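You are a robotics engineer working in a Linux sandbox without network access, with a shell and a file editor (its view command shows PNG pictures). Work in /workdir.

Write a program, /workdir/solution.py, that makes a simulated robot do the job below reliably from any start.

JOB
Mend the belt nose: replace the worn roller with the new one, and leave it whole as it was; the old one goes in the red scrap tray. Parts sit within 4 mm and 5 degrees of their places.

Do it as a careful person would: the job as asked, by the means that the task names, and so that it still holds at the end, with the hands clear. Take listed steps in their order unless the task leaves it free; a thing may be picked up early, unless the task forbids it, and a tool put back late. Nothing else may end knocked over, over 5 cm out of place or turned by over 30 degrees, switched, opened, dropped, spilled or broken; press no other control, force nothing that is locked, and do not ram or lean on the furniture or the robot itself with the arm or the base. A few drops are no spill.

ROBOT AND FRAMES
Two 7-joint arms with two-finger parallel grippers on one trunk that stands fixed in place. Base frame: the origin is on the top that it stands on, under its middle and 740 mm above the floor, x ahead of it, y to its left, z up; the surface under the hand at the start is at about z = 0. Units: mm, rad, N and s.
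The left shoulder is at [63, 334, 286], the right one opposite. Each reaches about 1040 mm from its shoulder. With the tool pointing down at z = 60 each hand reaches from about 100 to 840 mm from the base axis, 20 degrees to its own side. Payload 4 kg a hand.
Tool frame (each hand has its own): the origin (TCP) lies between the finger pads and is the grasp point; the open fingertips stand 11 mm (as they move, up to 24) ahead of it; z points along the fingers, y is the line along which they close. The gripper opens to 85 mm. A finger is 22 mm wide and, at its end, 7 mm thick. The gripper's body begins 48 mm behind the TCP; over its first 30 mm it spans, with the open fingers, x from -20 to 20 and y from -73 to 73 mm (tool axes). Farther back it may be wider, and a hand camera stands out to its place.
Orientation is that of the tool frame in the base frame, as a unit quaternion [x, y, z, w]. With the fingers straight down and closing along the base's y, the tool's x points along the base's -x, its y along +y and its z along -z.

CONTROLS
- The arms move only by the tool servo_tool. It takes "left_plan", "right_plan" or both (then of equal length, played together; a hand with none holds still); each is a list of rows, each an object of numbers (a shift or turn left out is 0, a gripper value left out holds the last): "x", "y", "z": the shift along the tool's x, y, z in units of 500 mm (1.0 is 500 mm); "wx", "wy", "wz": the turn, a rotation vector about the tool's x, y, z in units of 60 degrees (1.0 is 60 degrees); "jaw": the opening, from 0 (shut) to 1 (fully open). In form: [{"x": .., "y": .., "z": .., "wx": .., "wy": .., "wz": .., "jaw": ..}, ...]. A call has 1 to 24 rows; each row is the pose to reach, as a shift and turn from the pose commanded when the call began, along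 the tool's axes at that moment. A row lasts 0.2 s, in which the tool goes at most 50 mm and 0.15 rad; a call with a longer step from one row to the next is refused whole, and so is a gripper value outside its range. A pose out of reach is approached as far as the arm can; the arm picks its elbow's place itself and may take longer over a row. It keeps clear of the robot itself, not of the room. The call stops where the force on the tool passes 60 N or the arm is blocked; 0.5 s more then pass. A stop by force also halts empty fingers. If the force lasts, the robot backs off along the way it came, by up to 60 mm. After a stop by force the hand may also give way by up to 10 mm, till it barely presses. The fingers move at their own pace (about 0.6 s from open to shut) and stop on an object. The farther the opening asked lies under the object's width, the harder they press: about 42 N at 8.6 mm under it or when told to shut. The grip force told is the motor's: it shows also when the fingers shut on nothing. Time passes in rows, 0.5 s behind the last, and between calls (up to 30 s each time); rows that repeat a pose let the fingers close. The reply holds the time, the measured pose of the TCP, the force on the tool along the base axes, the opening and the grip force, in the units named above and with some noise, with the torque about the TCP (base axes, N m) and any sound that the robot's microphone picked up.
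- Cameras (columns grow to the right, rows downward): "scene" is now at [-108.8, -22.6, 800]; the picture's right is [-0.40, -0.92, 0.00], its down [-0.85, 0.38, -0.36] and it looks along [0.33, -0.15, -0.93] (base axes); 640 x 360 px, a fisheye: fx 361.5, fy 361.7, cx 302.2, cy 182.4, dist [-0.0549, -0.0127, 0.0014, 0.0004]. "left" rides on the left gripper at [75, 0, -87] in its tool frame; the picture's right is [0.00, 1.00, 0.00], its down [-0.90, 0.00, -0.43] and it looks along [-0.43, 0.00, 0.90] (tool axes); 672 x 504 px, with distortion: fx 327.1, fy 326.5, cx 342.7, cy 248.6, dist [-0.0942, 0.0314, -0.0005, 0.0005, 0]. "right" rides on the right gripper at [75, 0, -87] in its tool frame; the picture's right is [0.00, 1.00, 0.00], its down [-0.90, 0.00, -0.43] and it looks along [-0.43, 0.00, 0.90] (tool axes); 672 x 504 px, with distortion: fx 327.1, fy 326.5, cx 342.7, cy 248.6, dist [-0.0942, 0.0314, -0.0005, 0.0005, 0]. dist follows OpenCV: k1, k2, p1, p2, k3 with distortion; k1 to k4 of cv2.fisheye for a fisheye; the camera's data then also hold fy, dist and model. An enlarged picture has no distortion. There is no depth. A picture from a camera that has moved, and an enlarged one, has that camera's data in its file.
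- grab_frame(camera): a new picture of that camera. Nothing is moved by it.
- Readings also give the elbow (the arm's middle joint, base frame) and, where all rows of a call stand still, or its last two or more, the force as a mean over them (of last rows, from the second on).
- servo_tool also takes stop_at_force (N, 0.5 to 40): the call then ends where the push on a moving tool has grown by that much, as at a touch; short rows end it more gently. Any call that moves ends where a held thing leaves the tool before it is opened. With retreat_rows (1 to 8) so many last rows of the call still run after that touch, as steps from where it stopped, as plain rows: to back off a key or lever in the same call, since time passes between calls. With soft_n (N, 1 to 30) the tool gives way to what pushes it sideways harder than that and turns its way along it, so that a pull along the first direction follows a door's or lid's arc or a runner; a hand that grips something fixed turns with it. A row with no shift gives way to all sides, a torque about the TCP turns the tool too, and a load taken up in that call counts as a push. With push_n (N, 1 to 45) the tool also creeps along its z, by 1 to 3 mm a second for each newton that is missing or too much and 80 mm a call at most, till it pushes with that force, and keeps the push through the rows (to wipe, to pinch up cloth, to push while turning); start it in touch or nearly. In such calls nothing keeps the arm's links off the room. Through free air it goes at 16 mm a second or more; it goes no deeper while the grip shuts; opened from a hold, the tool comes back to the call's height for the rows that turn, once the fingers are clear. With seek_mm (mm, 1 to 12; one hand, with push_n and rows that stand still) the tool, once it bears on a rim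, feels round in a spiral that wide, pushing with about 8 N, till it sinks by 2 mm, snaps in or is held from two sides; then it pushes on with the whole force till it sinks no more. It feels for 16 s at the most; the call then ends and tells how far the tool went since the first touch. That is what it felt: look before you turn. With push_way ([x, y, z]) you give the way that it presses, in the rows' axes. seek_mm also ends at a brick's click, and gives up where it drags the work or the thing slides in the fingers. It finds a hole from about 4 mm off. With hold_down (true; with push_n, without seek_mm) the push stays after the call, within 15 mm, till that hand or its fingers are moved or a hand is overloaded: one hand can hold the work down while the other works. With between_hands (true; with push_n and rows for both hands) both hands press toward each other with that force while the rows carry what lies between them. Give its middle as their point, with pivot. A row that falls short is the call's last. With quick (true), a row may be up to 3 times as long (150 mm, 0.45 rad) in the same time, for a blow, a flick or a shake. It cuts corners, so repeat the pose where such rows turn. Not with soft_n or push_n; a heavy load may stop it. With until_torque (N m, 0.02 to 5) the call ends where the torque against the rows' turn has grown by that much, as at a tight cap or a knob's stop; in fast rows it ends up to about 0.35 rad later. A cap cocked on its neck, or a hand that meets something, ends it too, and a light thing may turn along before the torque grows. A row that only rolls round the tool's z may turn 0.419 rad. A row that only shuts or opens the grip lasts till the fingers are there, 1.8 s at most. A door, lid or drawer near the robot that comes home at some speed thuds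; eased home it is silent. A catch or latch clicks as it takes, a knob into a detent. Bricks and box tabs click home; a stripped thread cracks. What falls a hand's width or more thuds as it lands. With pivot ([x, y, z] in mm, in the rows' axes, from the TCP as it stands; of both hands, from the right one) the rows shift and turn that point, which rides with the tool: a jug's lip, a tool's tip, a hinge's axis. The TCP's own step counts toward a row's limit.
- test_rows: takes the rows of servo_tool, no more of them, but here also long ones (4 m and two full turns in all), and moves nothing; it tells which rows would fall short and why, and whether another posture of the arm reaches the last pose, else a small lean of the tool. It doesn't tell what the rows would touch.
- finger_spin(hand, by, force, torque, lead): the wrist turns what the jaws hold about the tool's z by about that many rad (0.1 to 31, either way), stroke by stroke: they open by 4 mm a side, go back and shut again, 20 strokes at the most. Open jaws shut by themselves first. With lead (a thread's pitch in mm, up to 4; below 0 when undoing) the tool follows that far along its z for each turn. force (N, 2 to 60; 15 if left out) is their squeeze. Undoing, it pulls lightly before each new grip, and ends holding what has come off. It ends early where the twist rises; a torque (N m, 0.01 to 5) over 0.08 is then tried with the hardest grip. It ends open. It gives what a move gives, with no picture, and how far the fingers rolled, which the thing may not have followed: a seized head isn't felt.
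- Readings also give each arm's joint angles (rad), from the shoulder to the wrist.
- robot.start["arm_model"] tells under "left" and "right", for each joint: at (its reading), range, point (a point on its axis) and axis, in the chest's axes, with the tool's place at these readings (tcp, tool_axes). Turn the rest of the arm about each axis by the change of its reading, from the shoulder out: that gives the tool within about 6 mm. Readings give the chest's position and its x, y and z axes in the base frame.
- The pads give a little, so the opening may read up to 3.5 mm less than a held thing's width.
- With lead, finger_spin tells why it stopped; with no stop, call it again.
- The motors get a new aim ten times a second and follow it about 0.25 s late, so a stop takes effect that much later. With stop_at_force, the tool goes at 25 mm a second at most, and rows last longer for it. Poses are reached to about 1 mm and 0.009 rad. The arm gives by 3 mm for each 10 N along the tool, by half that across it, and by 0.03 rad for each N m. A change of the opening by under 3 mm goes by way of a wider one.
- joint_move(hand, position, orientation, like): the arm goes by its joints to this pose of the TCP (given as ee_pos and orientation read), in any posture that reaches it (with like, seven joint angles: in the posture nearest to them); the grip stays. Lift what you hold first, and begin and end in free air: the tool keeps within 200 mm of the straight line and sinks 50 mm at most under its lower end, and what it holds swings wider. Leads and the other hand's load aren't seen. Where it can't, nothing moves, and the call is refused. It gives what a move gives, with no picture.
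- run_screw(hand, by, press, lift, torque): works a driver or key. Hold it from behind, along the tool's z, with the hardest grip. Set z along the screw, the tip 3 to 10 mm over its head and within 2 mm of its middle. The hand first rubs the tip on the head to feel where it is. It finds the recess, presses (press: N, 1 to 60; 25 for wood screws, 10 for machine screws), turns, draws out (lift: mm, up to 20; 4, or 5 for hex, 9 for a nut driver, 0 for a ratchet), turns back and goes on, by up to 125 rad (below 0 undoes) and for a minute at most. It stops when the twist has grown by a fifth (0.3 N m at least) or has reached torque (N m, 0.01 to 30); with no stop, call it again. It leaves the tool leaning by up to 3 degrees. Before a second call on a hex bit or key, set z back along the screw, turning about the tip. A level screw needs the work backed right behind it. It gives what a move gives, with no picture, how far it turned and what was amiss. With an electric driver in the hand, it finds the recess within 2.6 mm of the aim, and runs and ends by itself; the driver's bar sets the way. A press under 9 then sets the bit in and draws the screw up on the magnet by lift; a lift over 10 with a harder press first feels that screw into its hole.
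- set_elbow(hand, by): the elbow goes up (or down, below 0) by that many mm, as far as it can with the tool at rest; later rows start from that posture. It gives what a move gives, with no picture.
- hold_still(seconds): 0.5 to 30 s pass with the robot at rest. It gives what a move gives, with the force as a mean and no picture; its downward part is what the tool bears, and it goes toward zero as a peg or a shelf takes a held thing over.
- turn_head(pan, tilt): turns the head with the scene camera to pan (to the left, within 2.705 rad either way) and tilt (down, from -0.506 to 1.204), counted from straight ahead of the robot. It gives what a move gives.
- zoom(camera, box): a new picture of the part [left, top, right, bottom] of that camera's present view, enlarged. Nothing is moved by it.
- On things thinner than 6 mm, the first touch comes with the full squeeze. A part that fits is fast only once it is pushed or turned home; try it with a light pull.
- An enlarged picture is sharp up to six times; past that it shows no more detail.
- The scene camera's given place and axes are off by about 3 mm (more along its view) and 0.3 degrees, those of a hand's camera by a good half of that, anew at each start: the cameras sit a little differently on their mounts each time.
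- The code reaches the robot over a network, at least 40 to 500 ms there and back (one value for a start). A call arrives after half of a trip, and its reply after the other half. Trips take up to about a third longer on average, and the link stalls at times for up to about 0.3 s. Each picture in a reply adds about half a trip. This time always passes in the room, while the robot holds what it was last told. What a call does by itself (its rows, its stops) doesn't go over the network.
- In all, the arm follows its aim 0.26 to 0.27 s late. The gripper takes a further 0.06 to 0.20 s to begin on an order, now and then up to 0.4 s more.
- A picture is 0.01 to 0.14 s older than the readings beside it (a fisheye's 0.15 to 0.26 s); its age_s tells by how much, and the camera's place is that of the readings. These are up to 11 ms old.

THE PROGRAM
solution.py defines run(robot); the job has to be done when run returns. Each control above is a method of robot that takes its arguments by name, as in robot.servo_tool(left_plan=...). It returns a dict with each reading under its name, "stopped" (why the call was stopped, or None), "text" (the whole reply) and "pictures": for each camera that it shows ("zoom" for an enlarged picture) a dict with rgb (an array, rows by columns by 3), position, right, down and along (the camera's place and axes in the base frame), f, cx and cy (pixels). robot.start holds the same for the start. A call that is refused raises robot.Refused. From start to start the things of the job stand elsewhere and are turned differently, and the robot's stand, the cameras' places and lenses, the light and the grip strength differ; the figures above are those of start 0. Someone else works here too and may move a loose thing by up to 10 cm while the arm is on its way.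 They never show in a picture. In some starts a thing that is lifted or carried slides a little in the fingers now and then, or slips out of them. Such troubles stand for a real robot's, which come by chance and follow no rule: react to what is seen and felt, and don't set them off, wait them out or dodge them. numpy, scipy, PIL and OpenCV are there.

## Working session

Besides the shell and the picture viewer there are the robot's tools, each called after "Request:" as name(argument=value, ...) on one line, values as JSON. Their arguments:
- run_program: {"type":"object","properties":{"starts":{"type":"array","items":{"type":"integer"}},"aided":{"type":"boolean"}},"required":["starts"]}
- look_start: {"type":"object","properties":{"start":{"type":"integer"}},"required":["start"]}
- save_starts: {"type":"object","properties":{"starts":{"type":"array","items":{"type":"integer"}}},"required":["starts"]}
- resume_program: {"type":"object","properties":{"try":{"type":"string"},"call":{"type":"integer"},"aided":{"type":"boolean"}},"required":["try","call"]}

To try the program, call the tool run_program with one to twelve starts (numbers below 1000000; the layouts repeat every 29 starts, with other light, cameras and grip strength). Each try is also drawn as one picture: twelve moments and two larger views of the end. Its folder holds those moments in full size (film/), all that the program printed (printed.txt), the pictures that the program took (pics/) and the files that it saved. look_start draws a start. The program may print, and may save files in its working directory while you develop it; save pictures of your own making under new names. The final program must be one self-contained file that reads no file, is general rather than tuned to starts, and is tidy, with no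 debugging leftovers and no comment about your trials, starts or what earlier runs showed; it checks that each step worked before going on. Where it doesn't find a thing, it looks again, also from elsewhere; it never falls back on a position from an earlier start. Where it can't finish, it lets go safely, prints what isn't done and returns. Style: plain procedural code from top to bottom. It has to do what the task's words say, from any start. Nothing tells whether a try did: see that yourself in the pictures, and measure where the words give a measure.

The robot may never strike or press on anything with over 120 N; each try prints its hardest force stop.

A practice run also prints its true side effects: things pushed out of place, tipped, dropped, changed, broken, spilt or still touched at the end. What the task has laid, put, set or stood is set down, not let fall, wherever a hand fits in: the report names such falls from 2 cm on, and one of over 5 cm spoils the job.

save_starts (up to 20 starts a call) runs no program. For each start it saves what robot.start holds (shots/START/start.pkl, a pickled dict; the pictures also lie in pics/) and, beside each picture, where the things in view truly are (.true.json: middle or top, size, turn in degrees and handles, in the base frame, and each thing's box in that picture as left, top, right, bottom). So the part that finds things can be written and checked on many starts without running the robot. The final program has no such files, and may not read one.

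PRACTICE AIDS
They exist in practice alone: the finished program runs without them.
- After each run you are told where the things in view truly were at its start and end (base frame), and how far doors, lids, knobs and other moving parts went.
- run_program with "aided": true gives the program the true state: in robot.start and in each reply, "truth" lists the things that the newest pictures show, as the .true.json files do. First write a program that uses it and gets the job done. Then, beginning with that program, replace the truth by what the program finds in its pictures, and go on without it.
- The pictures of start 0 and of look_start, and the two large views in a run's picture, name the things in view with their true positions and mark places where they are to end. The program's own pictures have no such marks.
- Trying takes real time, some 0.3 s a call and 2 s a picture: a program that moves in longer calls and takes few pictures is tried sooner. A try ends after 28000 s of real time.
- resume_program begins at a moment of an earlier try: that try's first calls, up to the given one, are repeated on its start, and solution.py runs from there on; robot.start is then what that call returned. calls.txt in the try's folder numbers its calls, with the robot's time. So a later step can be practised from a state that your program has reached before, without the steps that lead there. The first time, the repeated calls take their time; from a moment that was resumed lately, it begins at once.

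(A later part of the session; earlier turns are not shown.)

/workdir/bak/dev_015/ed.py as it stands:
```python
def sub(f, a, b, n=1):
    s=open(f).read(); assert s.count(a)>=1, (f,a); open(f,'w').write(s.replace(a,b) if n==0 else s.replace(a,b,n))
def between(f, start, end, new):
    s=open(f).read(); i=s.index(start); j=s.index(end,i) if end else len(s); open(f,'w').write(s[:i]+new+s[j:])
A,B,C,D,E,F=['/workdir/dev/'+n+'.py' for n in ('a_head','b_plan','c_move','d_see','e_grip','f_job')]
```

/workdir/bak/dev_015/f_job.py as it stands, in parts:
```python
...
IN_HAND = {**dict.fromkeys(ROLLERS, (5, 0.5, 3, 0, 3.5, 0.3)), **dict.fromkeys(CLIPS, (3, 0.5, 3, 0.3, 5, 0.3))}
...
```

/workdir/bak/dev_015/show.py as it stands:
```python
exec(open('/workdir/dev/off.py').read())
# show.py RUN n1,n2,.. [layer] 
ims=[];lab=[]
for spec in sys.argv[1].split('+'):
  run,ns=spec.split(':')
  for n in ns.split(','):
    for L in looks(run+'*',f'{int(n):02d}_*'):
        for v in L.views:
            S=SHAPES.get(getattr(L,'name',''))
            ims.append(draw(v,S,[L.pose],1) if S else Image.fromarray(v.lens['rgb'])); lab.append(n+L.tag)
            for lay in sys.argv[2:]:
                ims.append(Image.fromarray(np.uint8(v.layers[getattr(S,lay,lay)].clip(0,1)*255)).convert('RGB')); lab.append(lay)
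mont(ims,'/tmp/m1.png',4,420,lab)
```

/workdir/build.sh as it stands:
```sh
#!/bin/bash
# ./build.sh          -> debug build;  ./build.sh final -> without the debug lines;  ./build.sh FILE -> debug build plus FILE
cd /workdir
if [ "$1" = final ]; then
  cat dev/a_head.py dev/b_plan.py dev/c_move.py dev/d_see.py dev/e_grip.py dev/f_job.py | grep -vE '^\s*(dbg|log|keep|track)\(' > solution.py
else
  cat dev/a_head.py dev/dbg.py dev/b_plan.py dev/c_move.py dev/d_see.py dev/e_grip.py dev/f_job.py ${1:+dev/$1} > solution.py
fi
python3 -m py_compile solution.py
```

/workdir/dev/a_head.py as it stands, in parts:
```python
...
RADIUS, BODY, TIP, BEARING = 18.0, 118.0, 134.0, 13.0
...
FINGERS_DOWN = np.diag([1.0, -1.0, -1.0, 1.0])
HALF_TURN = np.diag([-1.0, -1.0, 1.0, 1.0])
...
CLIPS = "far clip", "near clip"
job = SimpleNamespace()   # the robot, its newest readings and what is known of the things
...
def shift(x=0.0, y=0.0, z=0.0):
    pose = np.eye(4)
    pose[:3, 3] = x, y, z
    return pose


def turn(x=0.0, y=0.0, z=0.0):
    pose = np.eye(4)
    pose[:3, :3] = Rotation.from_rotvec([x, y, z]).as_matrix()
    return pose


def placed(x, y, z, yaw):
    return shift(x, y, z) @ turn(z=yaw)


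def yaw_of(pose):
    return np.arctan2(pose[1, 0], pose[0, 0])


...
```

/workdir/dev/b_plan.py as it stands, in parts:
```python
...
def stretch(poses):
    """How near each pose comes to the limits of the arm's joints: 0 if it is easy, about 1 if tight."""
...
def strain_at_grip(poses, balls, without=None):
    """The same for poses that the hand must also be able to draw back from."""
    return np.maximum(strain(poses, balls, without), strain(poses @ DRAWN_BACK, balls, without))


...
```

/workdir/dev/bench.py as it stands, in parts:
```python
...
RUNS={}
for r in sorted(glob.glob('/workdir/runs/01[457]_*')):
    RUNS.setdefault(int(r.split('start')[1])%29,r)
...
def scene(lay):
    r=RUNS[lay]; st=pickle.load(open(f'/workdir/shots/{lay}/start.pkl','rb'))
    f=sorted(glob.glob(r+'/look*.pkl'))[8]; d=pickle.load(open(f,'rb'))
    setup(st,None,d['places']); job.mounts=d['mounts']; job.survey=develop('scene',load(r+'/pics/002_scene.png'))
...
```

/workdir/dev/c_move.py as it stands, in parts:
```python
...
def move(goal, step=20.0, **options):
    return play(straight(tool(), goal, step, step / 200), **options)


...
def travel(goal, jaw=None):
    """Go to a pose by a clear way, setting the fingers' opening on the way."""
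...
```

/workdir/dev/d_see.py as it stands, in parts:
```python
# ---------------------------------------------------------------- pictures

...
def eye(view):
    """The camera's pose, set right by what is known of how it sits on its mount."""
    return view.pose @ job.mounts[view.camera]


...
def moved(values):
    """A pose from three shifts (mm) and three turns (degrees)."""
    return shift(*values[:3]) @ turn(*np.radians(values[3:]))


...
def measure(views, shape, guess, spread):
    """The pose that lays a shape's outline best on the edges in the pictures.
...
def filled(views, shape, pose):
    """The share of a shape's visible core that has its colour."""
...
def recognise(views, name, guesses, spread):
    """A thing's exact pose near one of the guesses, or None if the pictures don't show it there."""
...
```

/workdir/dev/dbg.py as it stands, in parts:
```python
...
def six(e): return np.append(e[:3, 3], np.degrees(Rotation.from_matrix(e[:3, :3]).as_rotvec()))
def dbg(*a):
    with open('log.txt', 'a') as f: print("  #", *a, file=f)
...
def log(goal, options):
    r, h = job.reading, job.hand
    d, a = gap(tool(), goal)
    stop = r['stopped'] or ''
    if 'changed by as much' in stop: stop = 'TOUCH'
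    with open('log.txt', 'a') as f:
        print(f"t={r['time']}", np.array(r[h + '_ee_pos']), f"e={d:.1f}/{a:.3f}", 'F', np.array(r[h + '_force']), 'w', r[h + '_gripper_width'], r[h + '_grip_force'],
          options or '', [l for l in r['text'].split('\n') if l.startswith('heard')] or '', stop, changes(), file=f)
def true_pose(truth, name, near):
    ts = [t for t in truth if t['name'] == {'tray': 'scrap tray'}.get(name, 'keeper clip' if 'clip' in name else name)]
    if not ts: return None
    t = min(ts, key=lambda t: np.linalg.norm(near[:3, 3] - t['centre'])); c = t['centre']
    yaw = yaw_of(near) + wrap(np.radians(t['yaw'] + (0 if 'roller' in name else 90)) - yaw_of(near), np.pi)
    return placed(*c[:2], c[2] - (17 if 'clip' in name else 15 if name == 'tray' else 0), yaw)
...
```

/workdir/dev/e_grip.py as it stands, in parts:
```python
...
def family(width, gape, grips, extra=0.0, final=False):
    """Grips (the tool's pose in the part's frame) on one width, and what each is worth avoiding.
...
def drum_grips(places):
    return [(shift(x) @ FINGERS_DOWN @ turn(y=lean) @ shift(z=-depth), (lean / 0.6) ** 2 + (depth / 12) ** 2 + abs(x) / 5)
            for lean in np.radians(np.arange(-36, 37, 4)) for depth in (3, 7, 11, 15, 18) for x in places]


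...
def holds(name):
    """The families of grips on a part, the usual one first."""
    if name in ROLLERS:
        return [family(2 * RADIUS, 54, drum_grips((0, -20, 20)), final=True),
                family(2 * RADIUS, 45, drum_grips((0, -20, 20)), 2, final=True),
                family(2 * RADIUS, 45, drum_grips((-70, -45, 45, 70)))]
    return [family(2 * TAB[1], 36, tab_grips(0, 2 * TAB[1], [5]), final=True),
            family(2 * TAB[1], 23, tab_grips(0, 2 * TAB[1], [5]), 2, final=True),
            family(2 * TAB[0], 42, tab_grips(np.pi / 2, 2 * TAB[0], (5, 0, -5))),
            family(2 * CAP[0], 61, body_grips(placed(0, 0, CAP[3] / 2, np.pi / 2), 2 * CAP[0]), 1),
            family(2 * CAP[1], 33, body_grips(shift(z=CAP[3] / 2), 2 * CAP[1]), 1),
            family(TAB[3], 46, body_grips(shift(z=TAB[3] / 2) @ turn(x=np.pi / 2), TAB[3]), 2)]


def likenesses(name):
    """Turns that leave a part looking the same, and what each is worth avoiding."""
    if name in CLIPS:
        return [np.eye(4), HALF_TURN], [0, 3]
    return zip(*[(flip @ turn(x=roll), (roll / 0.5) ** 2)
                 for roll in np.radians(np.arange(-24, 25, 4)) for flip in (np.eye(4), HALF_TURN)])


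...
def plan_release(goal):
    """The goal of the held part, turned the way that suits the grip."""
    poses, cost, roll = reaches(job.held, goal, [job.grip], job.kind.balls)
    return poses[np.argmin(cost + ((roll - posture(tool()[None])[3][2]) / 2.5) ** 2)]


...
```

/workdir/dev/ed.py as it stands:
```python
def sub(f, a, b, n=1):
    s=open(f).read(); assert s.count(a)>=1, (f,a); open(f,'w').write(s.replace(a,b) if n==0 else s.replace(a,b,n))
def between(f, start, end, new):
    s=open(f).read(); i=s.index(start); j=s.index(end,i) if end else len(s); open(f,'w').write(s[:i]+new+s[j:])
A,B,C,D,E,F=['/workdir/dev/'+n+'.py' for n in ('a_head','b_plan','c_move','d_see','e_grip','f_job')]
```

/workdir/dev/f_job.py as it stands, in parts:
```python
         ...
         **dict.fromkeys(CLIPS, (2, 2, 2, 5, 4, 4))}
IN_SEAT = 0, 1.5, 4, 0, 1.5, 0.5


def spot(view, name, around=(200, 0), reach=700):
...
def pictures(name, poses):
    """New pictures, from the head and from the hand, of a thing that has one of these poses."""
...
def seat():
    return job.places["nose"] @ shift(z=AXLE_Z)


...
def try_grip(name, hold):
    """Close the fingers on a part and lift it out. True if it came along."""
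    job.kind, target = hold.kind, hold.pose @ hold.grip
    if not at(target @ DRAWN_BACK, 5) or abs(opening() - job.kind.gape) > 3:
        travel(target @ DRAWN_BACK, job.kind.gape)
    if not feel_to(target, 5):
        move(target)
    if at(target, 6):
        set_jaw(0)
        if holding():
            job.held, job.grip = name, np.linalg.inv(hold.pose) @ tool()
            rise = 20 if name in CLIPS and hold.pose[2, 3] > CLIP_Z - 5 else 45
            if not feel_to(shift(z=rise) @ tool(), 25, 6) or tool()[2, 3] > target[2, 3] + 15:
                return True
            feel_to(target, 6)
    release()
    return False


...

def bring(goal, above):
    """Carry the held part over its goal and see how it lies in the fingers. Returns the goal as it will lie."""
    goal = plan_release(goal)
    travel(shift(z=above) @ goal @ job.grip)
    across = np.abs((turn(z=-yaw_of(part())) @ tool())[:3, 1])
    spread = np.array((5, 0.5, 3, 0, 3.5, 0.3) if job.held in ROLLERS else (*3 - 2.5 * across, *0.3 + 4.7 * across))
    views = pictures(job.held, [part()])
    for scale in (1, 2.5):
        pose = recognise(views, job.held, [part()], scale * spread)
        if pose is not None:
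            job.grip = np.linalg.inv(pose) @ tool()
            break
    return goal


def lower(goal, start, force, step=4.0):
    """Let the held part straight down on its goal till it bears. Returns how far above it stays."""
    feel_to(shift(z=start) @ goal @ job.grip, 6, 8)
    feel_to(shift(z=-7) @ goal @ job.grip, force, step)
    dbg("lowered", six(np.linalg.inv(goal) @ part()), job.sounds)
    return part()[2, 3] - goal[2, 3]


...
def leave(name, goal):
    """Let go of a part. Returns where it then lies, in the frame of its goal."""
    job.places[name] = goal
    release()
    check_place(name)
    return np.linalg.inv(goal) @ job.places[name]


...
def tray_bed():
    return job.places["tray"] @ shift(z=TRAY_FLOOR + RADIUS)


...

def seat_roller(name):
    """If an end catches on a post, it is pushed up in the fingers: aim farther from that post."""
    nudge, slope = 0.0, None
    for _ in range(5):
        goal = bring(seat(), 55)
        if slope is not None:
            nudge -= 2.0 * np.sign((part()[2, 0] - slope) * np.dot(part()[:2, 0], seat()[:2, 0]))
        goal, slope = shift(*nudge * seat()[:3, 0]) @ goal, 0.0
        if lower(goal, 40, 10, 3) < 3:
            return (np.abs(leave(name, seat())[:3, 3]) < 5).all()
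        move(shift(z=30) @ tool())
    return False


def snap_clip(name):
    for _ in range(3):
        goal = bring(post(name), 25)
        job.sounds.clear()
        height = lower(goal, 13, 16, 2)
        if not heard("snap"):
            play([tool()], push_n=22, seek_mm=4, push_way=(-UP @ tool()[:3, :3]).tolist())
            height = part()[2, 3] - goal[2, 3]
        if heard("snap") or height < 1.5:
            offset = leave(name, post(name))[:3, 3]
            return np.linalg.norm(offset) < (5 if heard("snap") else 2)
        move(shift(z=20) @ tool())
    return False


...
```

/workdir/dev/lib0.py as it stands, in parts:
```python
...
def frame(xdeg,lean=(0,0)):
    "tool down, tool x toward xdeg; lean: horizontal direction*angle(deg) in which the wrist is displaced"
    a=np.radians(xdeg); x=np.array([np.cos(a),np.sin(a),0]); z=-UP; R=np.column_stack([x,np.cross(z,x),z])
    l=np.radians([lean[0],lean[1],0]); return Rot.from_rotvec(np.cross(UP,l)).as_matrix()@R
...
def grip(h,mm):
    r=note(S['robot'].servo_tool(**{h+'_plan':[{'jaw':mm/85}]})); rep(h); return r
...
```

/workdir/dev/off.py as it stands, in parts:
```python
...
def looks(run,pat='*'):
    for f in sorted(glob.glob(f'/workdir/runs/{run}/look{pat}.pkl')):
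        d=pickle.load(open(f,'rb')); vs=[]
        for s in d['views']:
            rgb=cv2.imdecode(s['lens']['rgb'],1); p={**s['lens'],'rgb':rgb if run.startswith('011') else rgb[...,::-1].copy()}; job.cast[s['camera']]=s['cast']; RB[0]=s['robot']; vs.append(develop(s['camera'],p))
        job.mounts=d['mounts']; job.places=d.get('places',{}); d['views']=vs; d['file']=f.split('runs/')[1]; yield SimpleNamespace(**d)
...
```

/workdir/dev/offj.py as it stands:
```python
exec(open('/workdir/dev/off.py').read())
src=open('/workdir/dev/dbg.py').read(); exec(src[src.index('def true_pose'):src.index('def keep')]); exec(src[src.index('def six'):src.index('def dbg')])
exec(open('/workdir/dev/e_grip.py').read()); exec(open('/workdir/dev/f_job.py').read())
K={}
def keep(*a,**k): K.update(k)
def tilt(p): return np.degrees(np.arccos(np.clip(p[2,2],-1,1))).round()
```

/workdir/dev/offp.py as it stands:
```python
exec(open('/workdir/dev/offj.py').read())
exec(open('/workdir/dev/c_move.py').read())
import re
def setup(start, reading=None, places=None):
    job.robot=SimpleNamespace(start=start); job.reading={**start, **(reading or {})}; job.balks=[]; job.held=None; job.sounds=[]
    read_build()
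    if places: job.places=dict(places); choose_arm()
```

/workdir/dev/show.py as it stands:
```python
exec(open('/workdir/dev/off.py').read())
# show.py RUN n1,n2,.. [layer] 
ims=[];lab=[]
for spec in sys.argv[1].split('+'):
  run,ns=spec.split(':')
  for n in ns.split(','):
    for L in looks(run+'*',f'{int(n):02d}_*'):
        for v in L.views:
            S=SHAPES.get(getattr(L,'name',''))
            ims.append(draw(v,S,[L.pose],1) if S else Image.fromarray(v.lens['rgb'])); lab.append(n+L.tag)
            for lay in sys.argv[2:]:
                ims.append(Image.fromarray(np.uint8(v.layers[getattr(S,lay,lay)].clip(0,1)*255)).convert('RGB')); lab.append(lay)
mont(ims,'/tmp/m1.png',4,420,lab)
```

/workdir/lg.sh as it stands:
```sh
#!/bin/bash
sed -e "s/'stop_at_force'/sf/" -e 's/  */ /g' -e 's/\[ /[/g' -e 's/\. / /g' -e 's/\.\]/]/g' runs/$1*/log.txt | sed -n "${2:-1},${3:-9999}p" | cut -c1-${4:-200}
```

```bash
cd /workdir && grep -h "roller held" runs/01[5-7]*/log.txt runs/020*/log.txt | grep "new roller" | sed -e 's/  */ /g' | cut -c1-130 | head -60; grep -h "lowered" runs/020*/log.txt | sed -e 's/  */ /g' | cut -c1-50 | awk 'NR%6==4'
```

```text
 # 21 fit new roller held sr d [-0.8 -0. -8.5 0. 4.1 -0.6] sup [97 93 94] fill 0.92 ERR [ 0.4 -0.2 -0.9 0.7] 
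 # 21 fit new roller held sr d [ 1.3 0.9 -0.3 -0. 0.8 0.1] sup [91 88 86] fill 0.89 ERR [ 0.3 0.1 -1.2 0.1] 
 # 21 fit new roller held sr d [ 1.1 0.2 -5.9 -0. 1.3 0.4] sup [93 88 85] fill 0.99 ERR [ 2.3 -0.2 0.3 -0.6] 
 # 22 fit new roller held sr d [-0.5 -0.2 -0.8 0. 1. -0.1] sup [90 89 85] fill 0.99 ERR [ 2. 0.1 -0.7 0.1] 
 # 21 fit new roller held sr d [ 1.4 -0.5 -0.2 0. 0.9 0.2] sup [94 90 90] fill 0.87 ERR [ 0.5 0. -1.1 0.3] 
 # 21 fit new roller held sr d [-2.4 0.2 -2.4 0. 2.7 0.1] sup [95 93 92] fill 0.96 ERR [-0.1 0.1 -1.3 0.3] 
 # 21 fit new roller held sr d [-2.8 0.2 3.1 0. 5.3 0.7] sup [70 80 78] fill 0.82 ERR [-0.3 -0.2 -1.9 1.5] 
 # 21 fit new roller held sr d [ 0.4 -0.6 1.9 -0. 0.1 -0.1] sup [93 92 90] fill 0.82 ERR [ 0.5 -0.7 -0.7 -0. ] 
 # 21 fit new roller held sr d [ 0.2 -0.7 0.9 -0. 0.1 0.2] sup [88 89 88] fill 0.81 ERR [-0.5 -0.9 -0.9 0.3] 
 # 21 fit new roller held sr d [-0.5 0.4 0.3 -0. 0.6 -0.2] sup [90 90 77] fill 0.9 ERR [ 0.5 0.3 -0.9 -0.3] 
 # 21 fit new roller held sr d [ 0.2 -0.7 1.6 0. -0.2 -0.2] sup [95 89 89] fill 0.82 ERR [ 0.4 -0.3 -0.7 0.1] 
 # 21 fit new roller held sl d [ 0.1 0.1 -1.9 -0. -0.5 0.2] sup [88 95 94] fill 0.69 ERR [ 0.6 0.5 -1.3 0.2] 
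 # 21 fit new roller held sr d [-1.9 0.7 0.8 0. 1.1 -0.5] sup [80 91 88] fill 0.79 ERR [ 0.1 0.7 -1.4 -0.6] 
 # 24 fit new roller held sr d [ 0. -0.7 -6. -0. -0.2 -0.2] sup [94 91 92] fill 0.83 ERR [ 0.4 0.1 -0.6 -0.1] 
 # 21 fit new roller held sr d [ 0.1 -0.3 -1. -0. -0. -0. ] sup [95 90 89] fill 0.79 ERR [ 0.4 0.3 -0.6 0.1] 
 # 21 fit new roller held sr d [ 0.1 1.1 0.4 0. -0. 0.2] sup [90 90 83] fill 0.89 ERR [ 0.3 -0. -1.5 0.3] 
 # 21 fit new roller held sr d [-0.4 0.5 -0.2 -0. 0.3 -0.1] sup [96 97 96] fill 0.9 ERR [ 0.1 0.6 -1.6 0.5] 
 # 30 fit new roller held sr d [0.1 0.6 0.4 0. 0.5 0. ] sup [91 91 92] fill 0.88 ERR [ 0.6 0.4 -1.7 -0.3] 
 # 37 fit new roller held sr d [-0.7 0.3 -0.2 -0. -0.1 -0.1] sup [89 92 91] fill 0.87 ERR [-0.2 0.5 -1.9 -0.2] 
 # 28 fit new roller held sr d [ 0.2 0.7 -0.1 0. 1.8 -0. ] sup [88 88 77] fill 0.9 ERR [ 0.2 0.7 -1.1 0.6] 
 # 23 fit new roller held sr d [-1.7 0.1 1.4 -0. -0.2 -0.1] sup [95 90 91] fill 0.77 ERR [-0.2 0.4 -0.4 -0.1] 
 # 27 fit new roller held sr d [ 2. 0.3 -1.9 0. -1.2 -0.3] sup [74 88 88] fill 0.82 ERR [-0.1 0.1 -2. -0.4] 
 # 21 fit new roller held sr d [ 1.3 -0.2 1.1 0. 0. 0.3] sup [94 88 89] fill 0.84 ERR [ 0.3 0.2 -0.7 -0.5] 
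 # 21 fit new roller held sr d [ 0.4 -0.6 -0.9 0. 0.4 -0.1] sup [96 92 96] fill 0.93 ERR [-0.3 0.2 -1.2 -0.2] 
 # 21 fit new roller held sr d [-0.7 0.2 -0.4 -0. 0.4 -0.1] sup [93 94 96] fill 0.91 ERR [ 0.7 -0. -1.2 -0.3] 
 # 21 fit new roller held sr d [ 0.2 1.1 -0.7 -0. 2.6 -0.2] sup [92 88 91] fill 0.88 ERR [ 0.9 0.9 -0.7 0.3] 
 # 21 fit new roller held sr d [-0.5 -0.3 -1.4 -0. -0.5 0.9] sup [96 93 94] fill 0.96 ERR [ 0. -0.2 -1.6 0.1] 
 # 21 fit new roller held sr d [-0.5 0.6 -0.5 -0. 0.1 -0. ] sup [95 94 97] fill 0.9 ERR [-0.9 -0.2 -0.8 0.2] 
 # 21 fit new roller held sr d [-0.6 0.8 -7.4 -0. 0.4 -0. ] sup [93 92 89] fill 0.95 ERR [ 1.4 1.1 -0.3 -0.3] 
 # 22 fit new roller held sr d [ 8. 0. -2.1 0. 0.1 -0.2] sup [88 87 88] fill 0.97 ERR [ 8.9 0.6 -2.7 -0.3] 
 # 23 fit new roller held sr d [-3.7 1.5 7.4 -0. 6.5 1.1] sup [78 75 72] fill 0.93 ERR [6.4 2.7 4.5 1.8] 
 # 24 fit new roller held sr d [5.4 0.1 0.4 0. 7.1 0.8] sup [61 51 60] fill 0.85 ERR [11.3 4.5 4.7 5. ] 
 # 25 fit new roller held sr d [6.6 1.9 9.4 0. 3.1 1.5] sup [64 73 73] fill 0.88 ERR [12.2 8.2 13.2 6.1] 
 # 26 fit new roller held sr d [-11.2 -0.1 0.3 -0. 0.1 0.1] sup [49 48 65] fill 0.83 ERR [-1. 8.3 13.4 8.1] 
 # 27 fit new roller held sr d [ 4.9 1.6 9.5 -0.1 0.2 0. ] sup [69 79 82] fill 0.84 ERR [14.2 15.3 21.5 8. ] 
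 # 28 fit new roller held sr d [-12.2 -0.8 -0.3 0. 1. -0.8] sup [59 53 44] fill 0.87 ERR [ 4.4 0.6 25.5 1.1] 
 # 29 fit new roller held sr d [-16.2 -4.8 -26.4 0. 7.5 -3. ] sup [97 88 92] fill 0.93 ERR [ 0.3 0.2 -0.9 -0.6] 
 # 21 fit new roller held sr d [-11.7 1. -2.1 0. 3.9 0. ] sup [59 74 72] fill 0.82 ERR [-11.6 0.3 -0.6 1.2] 
 # 22 fit new roller held sr d [17.5 -1. -1.5 0.1 -8.1 -1.4] sup [59 59 65] fill 0.87 ERR [ 6. -1.3 -2.2 -2.5] 
 # 23 fit new roller held sr d [ 11.6 -0.2 0.2 0.1 -10.6 -0.9] sup [88 88 90] fill 0.86 ERR [ 0.2 0.5 -1. -1.5] 
 # 21 fit new roller held sr d [-2.3 0.8 0.4 -0. 0.3 0.2] sup [95 97 94] fill 0.87 ERR [-1.2 0. -0.4 0.1] 
 # 21 fit new roller held sr d [ 0.5 1. -0.2 -0. -0. -0.1] sup [95 96 97] fill 0.91 ERR [ 0.3 0.6 -0.5 0.1] 
 # 21 fit new roller held sr d [ 0.3 0.2 -0.4 -0. 0.5 -0.5] sup [95 91 94] fill 0.91 ERR [ 0.2 0.2 -1.4 0.4] 
 # 21 fit new roller held sr d [-0.9 0.2 0.5 -0. 0.2 0.1] sup [87 89 91] fill 0.83 ERR [ 0.8 0.6 -0.5 0.3] 
 # 25 fit new roller held sl d [-0.3 -1. -0.8 -0. 0.2 0.1] sup [90 94 95] fill 0.86 ERR [-1.2 -0.6 -0.8 -0.1] 
 # lowered [ 0.4 0.3 -1.1 -0. -0.3 -0.2] ['heard: 
 # lowered [ 0.1 0.7 -1.2 0.1 0.1 -0. ] ['heard: p
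 # lowered [-0.3 0.2 -1. -0. -0.2 -0.2] ['heard: p
 # lowered [-0. 0.5 -1. -0.4 0.1 0.3] ['heard: pop
 # lowered [ 0.5 0.4 -0.5 0.2 0.1 -0.2] ['heard: p
 # lowered [ 1.1 -0.1 16.6 0.1 0.2 0.1] ['heard: p
 # lowered [-1.1 -0.9 0.3 -0.1 0.1 0.2] ['heard: p
 # lowered [-1.4 -1. -0.4 -0.2 0. 0.2] ['heard: po
 # lowered [-0.8 -0.2 0.4 -0. 0.2 0.1] ['heard: po
 # lowered [ 0.6 -0. 0.7 0.3 0. 0. ] ['heard: pop'
 # lowered [-0. 0.7 -0.5 0.2 0. -0.2] ['heard: pop
 # lowered [-1.7 0.3 0.2 -0.2 0.1 -0.1] ['heard: p
```

```bash
cd /workdir && ./lg.sh 020_start180 1 999 200 | grep -A22 "grip new roller" | tail -24 | cut -c1-170; python3 dev/show.py '020_start180:21,22,23'
```

```text
 # 20 fit new roller sr d [0 0.5 0.4 -0 -0.2 0.3] sup [82 93 89] fill 0.99 ERR [0.6 0.3 -0.2 -0.3] 
 # grip new roller direct 36.0 54 at [1 0 15] dir [-1 0 -10] lean 20.0 all [8.1 3.2 10.1 5.2 16 ] 3.17
 # route 0.27 0
t=200.5 [58.7 -146.8 73.5] e=0.7/0.003 F [0.1 -0.4 0.2] w 53.9 0.1 
t=204.1 [63.2 -163.1 33.2] e=2.3/0.005 F [-0.2 0.4 0.1] w 53.9 0.1 {sf: 5} 
t=205.5 [64.5 -161.5 32 ] e=0.3/0.008 F [-0.6 0.9 -0.4] w 53.9 0.1 
t=207.4 [64.4 -161.5 32.1] e=0.0/0.000 F [-0.7 -0.4 1.8] w 35.2 43.5 {'jaw': 0} 
t=210.5 [63.9 -159.9 77.1] e=1.7/0.006 F [0.3 0.4 -3.7] w 35.2 43.8 {sf: 25} [new in hand [-0.1 0.2 15.1] tilt 72]
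 # route 2.14 0.06
t=216.5 [191.7 -303.1 108.7] e=0.9/0.004 F [-0.6 0.5 -3.4] w 35.2 43.8 [new in hand [-0.1 -0.1 17.2] tilt 67]
 # 21 fit new roller held sr d [-11.7 1 -2.1 0 3.9 0 ] sup [59 74 72] fill 0.82 ERR [-11.6 0.3 -0.6 1.2] 
t=223.6 [201 -311.1 96.7] e=1.1/0.005 F [-0.9 -0.4 -3.2] w 35.2 43.7 {sf: 6} 
t=226.8 [199.6 -313.6 68.3] e=18.5/0.035 F [-0.3 0 -3.4] w 36.0 43.8 {sf: 10} TOUCH [new in hand [0.4 0.2 16.9] tilt 71]
 # lowered [2.2 -6.4 9.3 -0.2 -0.7 -2.1] ['heard: pop', 'heard: pop']
t=229.8 [198.9 -313.8 98.8] e=0.9/0.000 F [-1.1 0.6 -3.3] w 36.0 43.6 
 # route 1.92 0
t=232.4 [201.1 -310.1 111.8] e=1.3/0.003 F [-0.9 0.3 -2.9] w 36.0 43.9 
 # 22 fit new roller held sr d [17.5 -1 -1.5 0.1 -8.1 -1.4] sup [59 59 65] fill 0.87 ERR [6 -1.3 -2.2 -2.5] 
 # 23 fit new roller held sr d [11.6 -0.2 0.2 0.1 -10.6 -0.9] sup [88 88 90] fill 0.86 ERR [0.2 0.5 -1 -1.5] 
t=244.8 [192.9 -303.3 96.3] e=0.3/0.004 F [-0.5 0.6 -2.9] w 36.0 43.8 {sf: 6} 
t=248.9 [192.9 -304.7 54.9] e=5.6/0.013 F [1.5 -0.3 -3.3] w 35.8 43.7 {sf: 10} TOUCH 
 # lowered [1.1 -0.1 -1.7 0 -0.4 -0.7] ['heard: pop', 'heard: pop']
t=251.6 [192.9 -304.7 55 ] e=0.0/0.000 F [-0.3 -0.4 0.5] w 54.1 0.1 {'jaw': 54} [new [186 -307 40] 135.0 69]
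t=253.4 [212.1 -297.4 96.3] e=1.3/0.000 F [0.2 -0.1 0.5] w 54.1 0.1 
```

View /tmp/m1.png

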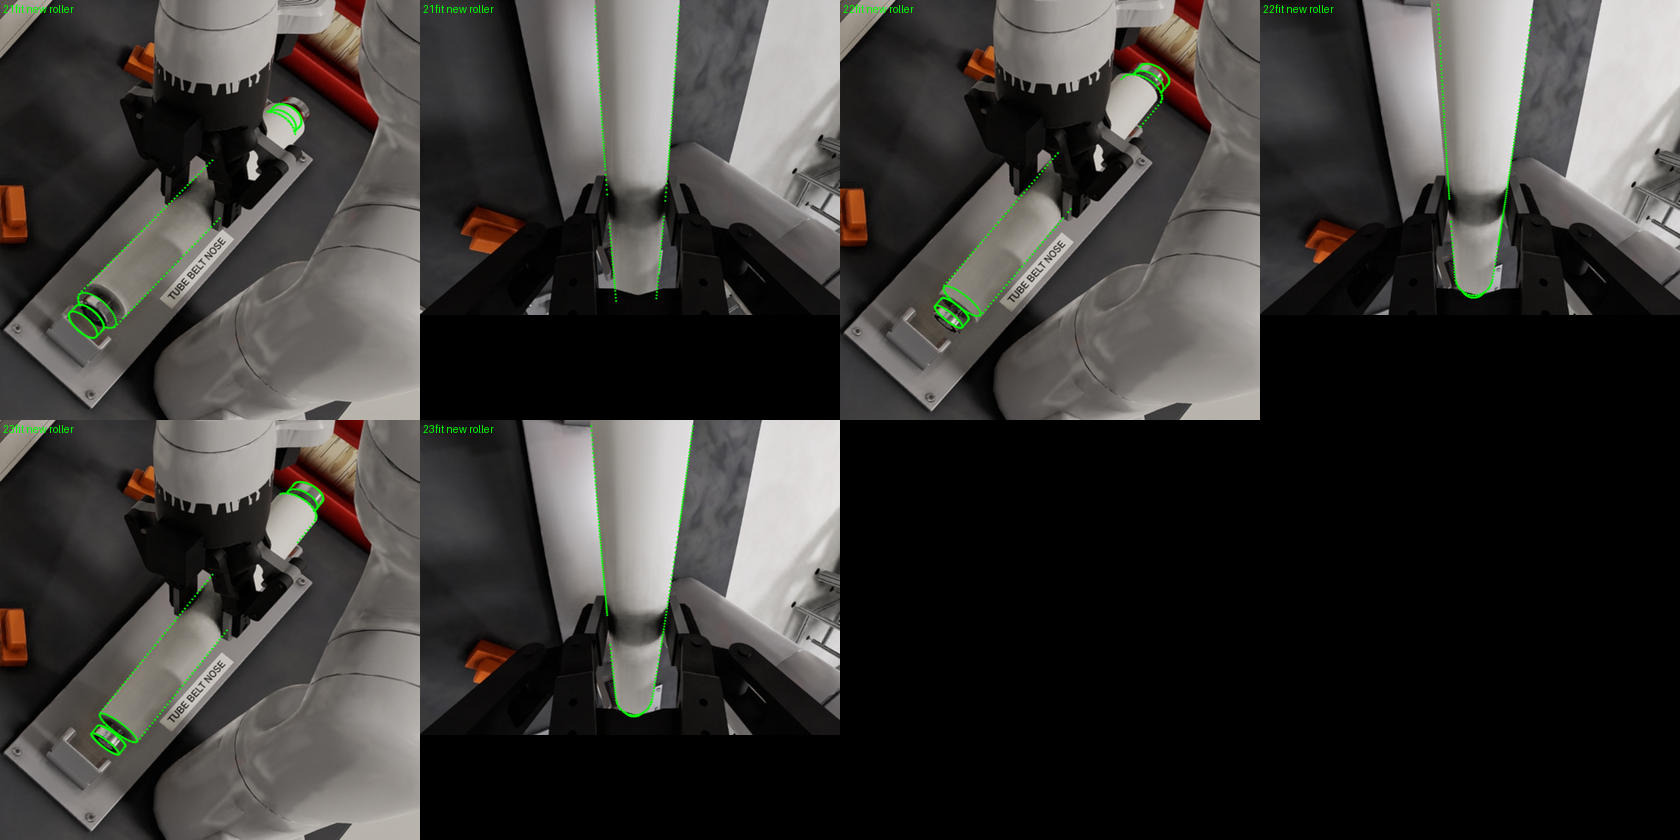

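```bash
cd /workdir && cp -r dev bak/dev_020 && cat > /tmp/e.py <<'EOF'
exec(open('/workdir/dev/ed.py').read())
between(D,'def nudged(','def filled(','''def measure(views, shape, guess, frame, spread):
    """The pose that lays a shape's outline best on the edges in the pictures.

    It is sought within three spreads (three shifts and three turns, in the frame given) of
    the guess. With it comes, for each of the six, the share of the outline that bears it out.
    """
    def nudged(pose, values):
        return frame @ moved(values) @ np.linalg.inv(frame) @ pose

'''+open(D).read().split("of the six, the share of the outline that bears it out.\n    \"\"\"\n")[1].split('def filled(')[0])
between(D,'    def best(starts, spread):','    views, shape = [view','''    def frame(pose):
        return tool() if name == job.held else placed(*pose[:3, 3], yaw_of(pose))

    def best(starts, spread):
        return max((measure(views, shape, start, frame(start), spread) for start in starts),
                   key=lambda fit: fit[1][:3].sum() + filled(views, shape, fit[0]))

''')
EOF
python3 /tmp/e.py && sed -n '/^def moved/,/^def covered/p' dev/d_see.py
cat > dev/theld.py <<'EOF'
exec(open('/workdir/dev/offj.py').read())
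from multiprocessing import Pool
T={}
def tool(h=None): return T['t']
def one(run):
    out=[]; first={}
    for L in looks(run,'*'+sys.argv[1]):
        if not hasattr(L,'name') or L.held!=L.name: first={}; continue
        T['t']=L.tool; job.held=L.name
        first.setdefault(L.name,np.linalg.inv(L.tool)@L.guess); g=L.tool@first[L.name]
        job.grip=np.linalg.inv(first[L.name]); t=time.time()
        pictures_=L.views
        globals()['pictures']=lambda *a: L.views
        ok=check_grip()
        p=L.tool@np.linalg.inv(job.grip); Tp=true_pose(L.truth,L.name,p)
        e=six(np.linalg.inv(Tp)@p)[[0,1,2,5]]; e0=six(np.linalg.inv(true_pose(L.truth,L.name,L.pose))@L.pose)[[0,1,2,5]]
        out.append((L.file[:20],ok,e,e0,six(np.linalg.inv(g)@p),(K['support'][:3]*100).astype(int),round(K['fill'],2),round(time.time()-t,1)))
    return out
runs=[r.split('/')[-1] for p in sys.argv[2].split(',') for r in sorted(glob.glob('/workdir/runs/'+p+'*'))]
R=[o for x in Pool(2).imap(one,runs) for o in x]
lim=float(sys.argv[3]) if len(sys.argv)>3 else 1.5
for o in R:
    if not o[1] or np.abs(o[2][[0,1]]).max()>lim or np.abs(o[3][[0,1]]).max()>lim or np.abs(o[4][4])>3: print(re.sub(r'\s+',' ',' '.join(map(str,o))))
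E=np.array([o[2] for o in R]); E0=np.array([o[3] for o in R])
print(len(R),'mean',E.mean(0),'rms',np.sqrt((E**2).mean(0)).round(2).tolist(),'med',np.median(abs(E),0).round(2).tolist(),'old med',np.median(abs(E0),0).round(2).tolist(),'cpu',np.mean([o[-1] for o in R]))
EOF
cat > /tmp/e.py <<'EOF'
exec(open('/workdir/dev/ed.py').read())
between(F,'def bring(','def lower(','''def slid(grip, pose):
    """A grip changed to suit a pose of the part, as far as it can slide and turn between the pads."""
    old, new = np.linalg.inv(grip), np.linalg.inv(tool()) @ pose
    x, _, z = new[:3, 3] - old[:3, 3]
    angle = Rotation.from_matrix(new[:3, :3] @ old[:3, :3].T).as_rotvec()[1]
    return grip @ shift(*old[:3, 3]) @ turn(y=-angle) @ shift(*-old[:3, 3] - [x, 0, z])


def check_grip():
    """See how the held part lies in the fingers. True if the pictures show it."""
    guesses = [tool() @ turn(y=angle) @ np.linalg.inv(job.grip) for angle in (0, -0.1, 0.1)]
    views = pictures(job.held, guesses)
    for scale in (1, 2.5):
        pose = recognise(views, job.held, guesses, np.multiply(IN_HAND, (scale, 1, scale, 1, scale, 1)))
        if pose is not None:
            job.grip = slid(job.grip, pose)
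            return True
    return False


def bring(goal, above):
    """Carry the held part over its goal and check the grip. Returns the goal as the part will lie."""
    goal = plan_release(goal)
    travel(shift(z=above) @ goal @ job.grip)
    check_grip()
    return goal


''')
sub(F,"IN_SEAT = 0, 1.5, 4, 0, 1.5, 0.5\n","IN_SEAT = 0, 1.5, 4, 0, 1.5, 0.5\nIN_HAND = 3, 0.5, 3.5, 0.3, 3, 0.3   # along the tool's axes\n")
sub(F,"job.held, job.grip = name, np.linalg.inv(hold.pose) @ tool()","job.held, job.grip = name, slid(hold.grip, hold.pose)")
EOF
python3 /tmp/e.py; OMP_NUM_THREADS=1 python3 dev/theld.py new_roller 014,015,016,017,020
```

```text
def moved(values):
    """A pose from three shifts (mm) and three turns (degrees)."""
    return shift(*values[:3]) @ turn(*np.radians(values[3:]))


def measure(views, shape, guess, frame, spread):
    """The pose that lays a shape's outline best on the edges in the pictures.

    It is sought within three spreads (three shifts and three turns, in the frame given) of
    the guess. With it comes, for each of the six, the share of the outline that bears it out.
    """
    def nudged(pose, values):
        return frame @ moved(values) @ np.linalg.inv(frame) @ pose

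    loose = np.diag(spread)[np.flatnonzero(spread)]
    best, offsets = np.zeros(len(loose)), np.arange(-120, 120.1, 0.5)
    for reach in (3.0, 1.0, 0.3):
        edges, slopes = np.zeros((0, len(offsets))), np.zeros((0, 6))
        for view in views:
            seen, pose = np.linalg.inv(eye(view)), nudged(guess, best @ loose)
            points, spots, outward = outline(view, shape, seen @ pose)
            if len(points):
                edges = np.vstack([edges, edges_across(view, shape.edges, spots, outward, offsets)])
                slopes = np.vstack([slopes, np.column_stack(
                    [((project(view, apply(nudged(pose, nudge), points)) - spots) * outward).sum(axis=1) * 100
                     for nudge in np.eye(6) / 100])])
        if len(edges) < 12:
            return guess, np.zeros(6)

        def met(table, steps):
            places = np.clip((slopes @ loose.T @ steps - offsets[0]) * 2, 0, len(offsets) - 1.001)
            whole, rows = places.astype(int), np.arange(len(table))[:, None]
            return table[rows, whole] + (places - whole) * (table[rows, whole + 1] - table[rows, whole])

        def misfit(steps):
            return ((best[:, None] + steps) ** 2).sum(axis=0) - met(table, steps).sum(axis=0)

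        table = edges + gaussian_filter1d(edges, 0.4 * reach * np.linalg.norm(slopes @ loose.T, axis=1).mean(), axis=1)
        step = differential_evolution(misfit, [(-reach, reach)] * len(loose), popsize=25, maxiter=60, tol=1e-3, seed=0,
                                      polish=False, x0=0 * best, vectorized=True, updating="deferred").x
        for axis in np.eye(len(loose)):
            trials = (step * (1 - axis))[:, None] + np.outer(axis, np.append(np.linspace(-reach, reach, 121), step @ axis))
            step = trials[:, np.argmin(misfit(trials))]
        best = best + step
    found = met(maximum_filter1d(edges, 7, axis=1), step[:, None]) > 0.55
    return nudged(guess, best @ loose), (found * np.abs(slopes)).sum(axis=0) / (np.abs(slopes).sum(axis=0) + 5)


def filled(views, shape, pose):
    """The share of a shape's visible core that has its colour."""
    values = []
    for view in views:
        rays = apply(np.linalg.inv(eye(view)) @ pose, shape.core)
        values += list(sample(view, shape.colour, pixels(view, rays)[None])[0, in_sight(view, rays)])
    return np.sum(np.array(values) > 0.2) / (len(values) + 1)


def recognise(views, name, guesses, spread):
    """A thing's exact pose near one of the guesses, or None if the pictures don't show it there."""
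    def frame(pose):
        return tool() if name == job.held else placed(*pose[:3, 3], yaw_of(pose))

    def best(starts, spread):
        return max((measure(views, shape, start, frame(start), spread) for start in starts),
                   key=lambda fit: fit[1][:3].sum() + filled(views, shape, fit[0]))

    views, shape = [view for view in views if view], SHAPES[name]
    pose, support = best(guesses, spread)
    if name == NEW and spread[0]:
        # The drum's end and the bearing's two faces are easily taken for one another.
        pose, support = best([pose @ shift(x) for x in (0, -8, 8, -16, 16)], np.multiply(spread, (0.25, 1, 0.6, 1, 0.6, 1)))
    fill = filled(views, shape, pose)
    keep("fit " + name, views, name=name, guess=guesses[0], guesses=guesses, spread=spread, pose=pose, support=support, fill=fill)
    return pose if (support[:3] >= np.sign(spread[:3]) * shape.needed).all() and fill > 0.6 else None


def covered(poses, origin, points):
014_start87/look24_f True [ 0. -0.4 -1.7 -0.1] [10.3 -0.2 -2. -0. ] [-10.8 -0. -1.9 -0. -1.2 -0. ] [95 94 95] 0.9 4.8
014_start87/look25_f True [-0.2 0.1 -1.8 0.8] [ 7.5 0. -3.5 0.8] [-11. -0. 0.1 -0. 10.7 -0. ] [72 89 80] 0.9 3.9
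014_start87/look26_f True [ 0.1 0.1 -2. 0.8] [10.4 0. -6.5 0.7] [-10.8 -0. -0.1 -0. 10.5 -0. ] [69 88 77] 0.9 5.8
014_start87/look29_f True [ 6.9 -0.7 -1.4 -0.1] [ 4.3 -0.9 0.1 0.2] [-1.9 -0. -5.2 0. 8.2 -0. ] [76 92 83] 0.91 4.2
014_start87/look30_f True [ 0.1 -0.7 -1. -0. ] [ 0.1 -0.7 -1.5 0.7] [-8.6 -0. -4.9 0. 7.8 -0. ] [79 91 86] 0.91 3.5
014_start87/look33_f True [ 0.2 -0.4 -1.1 0.1] [10.2 -0.1 -1.3 -0.1] [-11.3 0. -0.2 0. -1. -0. ] [95 94 96] 0.91 6.1
014_start98/look27_f True [-0.1 0.2 -0.8 0. ] [-0.4 -0.2 -1.3 -0.3] [-10.6 -0. -8.4 0. 3. 0. ] [93 94 94] 0.76 5.4
014_start98/look30_f True [ 0.5 0.3 -1.4 -0.4] [ 0.4 -0.3 -2. -0.5] [-9.9 0. -8.3 -0. 3.2 0. ] [93 94 95] 0.77 4.8
014_start98/look33_f True [-0.4 0.3 -0.9 0.4] [-0.5 -0.2 -1.3 0.2] [-11. -0. -8.6 0. 3.2 -0. ] [94 94 95] 0.76 3.9
015_start116/look21_ True [ 0.4 -0.2 -1. 1.3] [ 0.4 -0.2 -0.9 0.7] [-0.8 -0. -8.6 0. 4.1 0. ] [96 93 95] 0.92 3.9
015_start119/look21_ True [ 2.7 -0.3 -0.1 -1. ] [ 2.3 -0.2 0.3 -0.6] [ 1.5 0. -6.3 -0. 1. 0. ] [87 89 89] 0.98 4.2
015_start119/look22_ True [ 1.9 0.1 -0.7 -0.1] [ 2. 0.1 -0.7 0.1] [ 0.5 -0. -6.8 -0. 2.3 0. ] [87 90 89] 0.99 5.3
015_start122/look21_ True [-0.5 -0.3 -1.8 0.8] [-0.3 -0.2 -1.9 1.5] [-3. 0. 3.1 -0. 5.4 0. ] [70 83 79] 0.81 5.5
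020_start179/look22_ True [-0.8 -0.2 -0.4 -0.1] [ 8.9 0.6 -2.7 -0.3] [-2.3 -0. -7.3 0. 7.4 -0. ] [83 90 85] 0.97 4.2
020_start179/look23_ True [-0.1 -0. -0.5 0.7] [6.4 2.7 4.5 1.8] [-2.8 -0. -7.3 0. 12.7 -0. ] [73 85 77] 0.94 5.5
020_start179/look24_ True [-0.3 0.1 -0.6 2.2] [11.3 4.5 4.7 5. ] [-3.3 -0. -6.8 0.1 23.7 -0.1] [74 90 80] 0.86 7.9
020_start179/look25_ True [-0.3 0.1 -0.6 2.2] [12.2 8.2 13.2 6.1] [-3.3 -0. -6.8 0.1 23.7 -0.1] [74 90 80] 0.86 10.6
020_start179/look26_ True [-9.7 -0.6 1.7 2.9] [-1. 8.3 13.4 8.1] [-11.5 0. -3.1 0.1 25.7 -0.1] [64 75 68] 0.87 9.6
020_start179/look27_ True [-9.7 -0.6 1.7 2.9] [14.2 15.3 21.5 8. ] [-11.5 0. -3.1 0.1 25.7 -0.1] [64 75 68] 0.87 7.5
020_start179/look28_ True [ 0.3 -0.4 -0.9 -0.1] [ 4.4 0.6 25.5 1.1] [-2.6 -0. -8.2 0. 17.8 -0. ] [97 89 93] 0.93 3.9
020_start179/look29_ True [ 0.3 -0.4 -0.9 -0.1] [ 0.3 0.2 -0.9 -0.6] [-2.6 -0. -8.2 0. 17.8 -0. ] [97 89 93] 0.93 3.7
020_start180/look21_ True [ 0.1 -0.6 -1.1 1.2] [-11.6 0.3 -0.6 1.2] [-0.1 0. -3.1 0. 3.8 0. ] [88 85 86] 0.83 4.4
020_start180/look22_ True [ 0.1 -0.2 -0.7 -0.7] [ 6. -1.3 -2.2 -2.5] [-0.1 0. -2.7 -0. -6.6 -0. ] [87 90 86] 0.86 3.5
020_start180/look23_ True [ 0.1 -0.2 -0.7 -0.7] [ 0.2 0.5 -1. -1.5] [-0.1 0. -2.7 -0. -6.6 -0. ] [87 90 86] 0.86 3.6
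57 mean [-0.1 -0.1 -0.9  0.3] rms [2.13, 0.43, 1.1, 0.82] med [0.33, 0.31, 0.9, 0.23] old med [0.54, 0.28, 1.29, 0.3] cpu 5.021052631578947
```

```bash
cd /workdir && cat > /tmp/t.py <<'EOF'
import sys; sys.argv=['x','[]']
__name__='x'
exec(open('/workdir/dev/bench.py').read())
scene(0)
job.places[CLIPS[0]]=placed(361,-321,0,1); job.places[CLIPS[1]]=placed(174,-134,0,1)
kind=holds(WORN)[0]
np.set_printoptions(precision=2)
for nm,pose in (('seat',seat()),('tray',tray_bed()),('table',job.places[NEW])):
  print(nm)
  for depth in (3,7,11,15):
    row=[]
    for roll in (0,8,16,20,24,28,32,36):
        ts=np.array([pose@fl@turn(x=np.radians(s*roll))@FINGERS_DOWN@turn(y=np.radians(l))@shift(z=-depth) for fl in (np.eye(4),HALF_TURN) for s in (1,-1) for l in (-8,-4,0,4,8)])
        c=strain_at_grip(ts,kind.balls,WORN if nm!='table' else NEW); k=c.argmin(); row.append(f'{c[k]:7.2f}/{stretch(ts)[k]:5.2f}')
    print(depth,*row)
EOF
python3 /tmp/t.py
```

```text
seat
3 6085.78/6085.78 2414.93/2414.93  320.00/320.00    5.96/ 5.96    0.02/ 0.02    0.00/ 0.00    0.09/ 0.00    0.88/ 0.00
7 5791.16/5791.16 2224.65/2224.65  250.25/250.25    2.91/ 2.91    0.00/ 0.00    0.00/ 0.00    0.00/ 0.00    0.00/ 0.00
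11 5493.74/5493.74 2036.81/2036.81  187.79/187.79    2.14/ 2.14    0.00/ 0.00    0.00/ 0.00    0.00/ 0.00    0.00/ 0.00
15 5194.20/5194.20 1852.29/1852.29  133.30/133.30    1.48/ 1.48    0.00/ 0.00    0.00/ 0.00    0.00/ 0.00    0.00/ 0.00
tray
3   14.79/ 0.00   32.78/ 0.00   75.52/ 0.00  102.82/ 0.00  137.66/ 0.00  165.86/ 0.00  202.75/ 0.00  244.26/ 0.00
7    8.11/ 0.00   10.75/ 0.00   21.41/ 0.00   41.32/ 0.00   74.62/ 0.00  101.78/ 0.00  124.75/ 0.00  144.22/ 0.00
11    4.25/ 0.00    7.58/ 0.00   12.14/ 0.00   15.61/ 0.00   22.51/ 0.00   42.38/ 0.00   67.08/ 0.00   82.31/ 0.00
15    0.38/ 0.00    6.68/ 0.00   13.63/ 0.00   15.51/ 0.00   18.13/ 0.00   21.77/ 0.00   28.27/ 0.00   41.21/ 0.00
table
3 4234.12/4174.94 1586.77/1557.54  138.38/112.97   41.93/ 1.49   60.16/ 0.46   88.46/ 0.00  122.12/ 0.00  150.79/ 0.00
7 4046.67/3992.52 1455.72/1438.33   81.22/80.24    7.14/ 1.04   14.74/ 0.23   32.38/ 0.00   59.26/ 0.00   86.32/ 0.00
11 3854.58/3805.16 1328.02/1319.20   52.52/52.52    0.67/ 0.67    0.08/ 0.07    4.37/ 0.00   16.49/ 0.00   35.74/ 0.00
15 3649.95/3615.26 1203.07/1200.87   30.38/30.38    0.37/ 0.37    0.20/ 0.00    0.00/ 0.00    0.11/ 0.00    5.92/ 0.00
```

```bash
cd /workdir && for d in runs/01[4-7]* runs/020*; do python3 - $d <<'EOF'
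import sys,re,numpy as np
L=re.sub(r'[ ]+',' ',open(sys.argv[1]+'/log.txt').read()).replace('[ ','[').split('\n')
seq=[];out=[]
def flush():
    if seq:
        p=np.array([s[1] for s in seq]); d=np.linalg.norm(p-p[0],axis=1).max()
        if d>3.2: out.append(seq[0][0]+' '+' '.join(f'({q[0]:.0f},{q[2]:.0f})' for q in p))
    seq.clear()
for l in L:
    if "{'jaw': 0}" in l: flush()
    if 'LOST' in l: seq and out.append('LOST'); flush()
    if 'DROP' in l: seq.clear()
    m=re.search(r'\[(\w+) +in hand \[([^\]]*)\]',l)
    if m: seq.append((m[1],[float(x) for x in m[2].split()]))
flush()
if out: print(sys.argv[1][5:],' | '.join(out)[:200])
EOF
done
```

```text
015_start117 LOST
015_start119 keep (-0,24) (-0,29) | keep (-0,25) (-0,27) (1,30) (0,30)
015_start121 new (-2,12) (-2,12) (-3,14) (-2,17)
015_start123 keep (-1,25) (-0,29)
016_start120 LOST | keep (1,25) (1,41) | new (-0,7) (-1,12)
017_start151 LOST | LOST | keep (7,27) (19,39)
017_start156 LOST | keep (4,33) (3,33) (14,16)
017_start157 LOST
017_start158 LOST
020_start176 keep (-0,26) (-0,30)
020_start179 worn (0,14) (-0,18) | new (1,14) (1,17) (2,23) (3,22) (2,21) (2,22) (1,22) (2,22) (2,23)
```

```bash
cd /workdir && cat > /tmp/e.py <<'EOF'
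exec(open('/workdir/dev/ed.py').read())
sub(E,"(depth / 12) ** 2","(depth / 8) ** 2")
sub(E,"family(2 * RADIUS, 54,","family(2 * RADIUS, 48,")
sub(E,"family(2 * RADIUS, 45,","family(2 * RADIUS, 43,",0)
sub(E,"np.arange(-24, 25, 4)","np.arange(-28, 29, 4)")
between(F,'def seat_roller(','def snap_clip(','''def seat_roller(name):
    """An end that catches on its post is pushed up in the fingers; it drops in when the roller is slid along."""
    for _ in range(2):
        goal = bring(seat(), 55)
        height = lower(goal, 40, 10, 3)
        for along in (3, -3):
            if 3 < height < 25:
                height = lower(shift(*along * seat()[:3, 0]) @ goal, height + 1, 10, 3)
        if height <= 3:
            return (np.abs(leave(name, seat())[:3, 3]) < 5).all()
        move(shift(z=30) @ tool())
    return False


''')
EOF
python3 /tmp/e.py; cat > dev/t_off.py <<'EOF'


_bring = bring
RNG = np.random.default_rng()


def bring(goal, above):
    goal = _bring(goal, above)
    if job.held == NEW and goal[2, 3] > 35:
        off = RNG.choice([-1, 1]) * RNG.uniform(3.5, 5.5), RNG.normal() * 1.2, 0
        dbg("OFFSET", off)
        goal = shift(*seat()[:3, :3] @ off) @ goal
    return goal
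EOF
./build.sh t_off.py; cat runs/020_start174/calls.txt | sed -n 95,125p | cut -c1-120
```

```text
95 183.6 s servo_tool
96 184.1 s test_rows
97 189.5 s servo_tool
98 191.3 s servo_tool
99 191.4 s zoom
100 191.5 s grab_frame
101 196.7 s servo_tool
102 200.6 s servo_tool
103 201.7 s hold_still
104 203.1 s servo_tool
105 204.7 s servo_tool
106 204.8 s zoom
107 204.9 s grab_frame
108 206.5 s test_rows
109 209.1 s servo_tool
110 209.2 s zoom
111 209.4 s zoom
112 213.9 s servo_tool
113 215.1 s servo_tool
114 216.1 s servo_tool
115 218.9 s servo_tool
116 219.2 s test_rows
117 223.1 s servo_tool
118 223.1 s zoom
119 223.3 s zoom
120 225.3 s servo_tool
121 228.1 s servo_tool
122 229.2 s hold_still
123 230.9 s servo_tool
124 232.5 s servo_tool
125 232.6 s zoom
```

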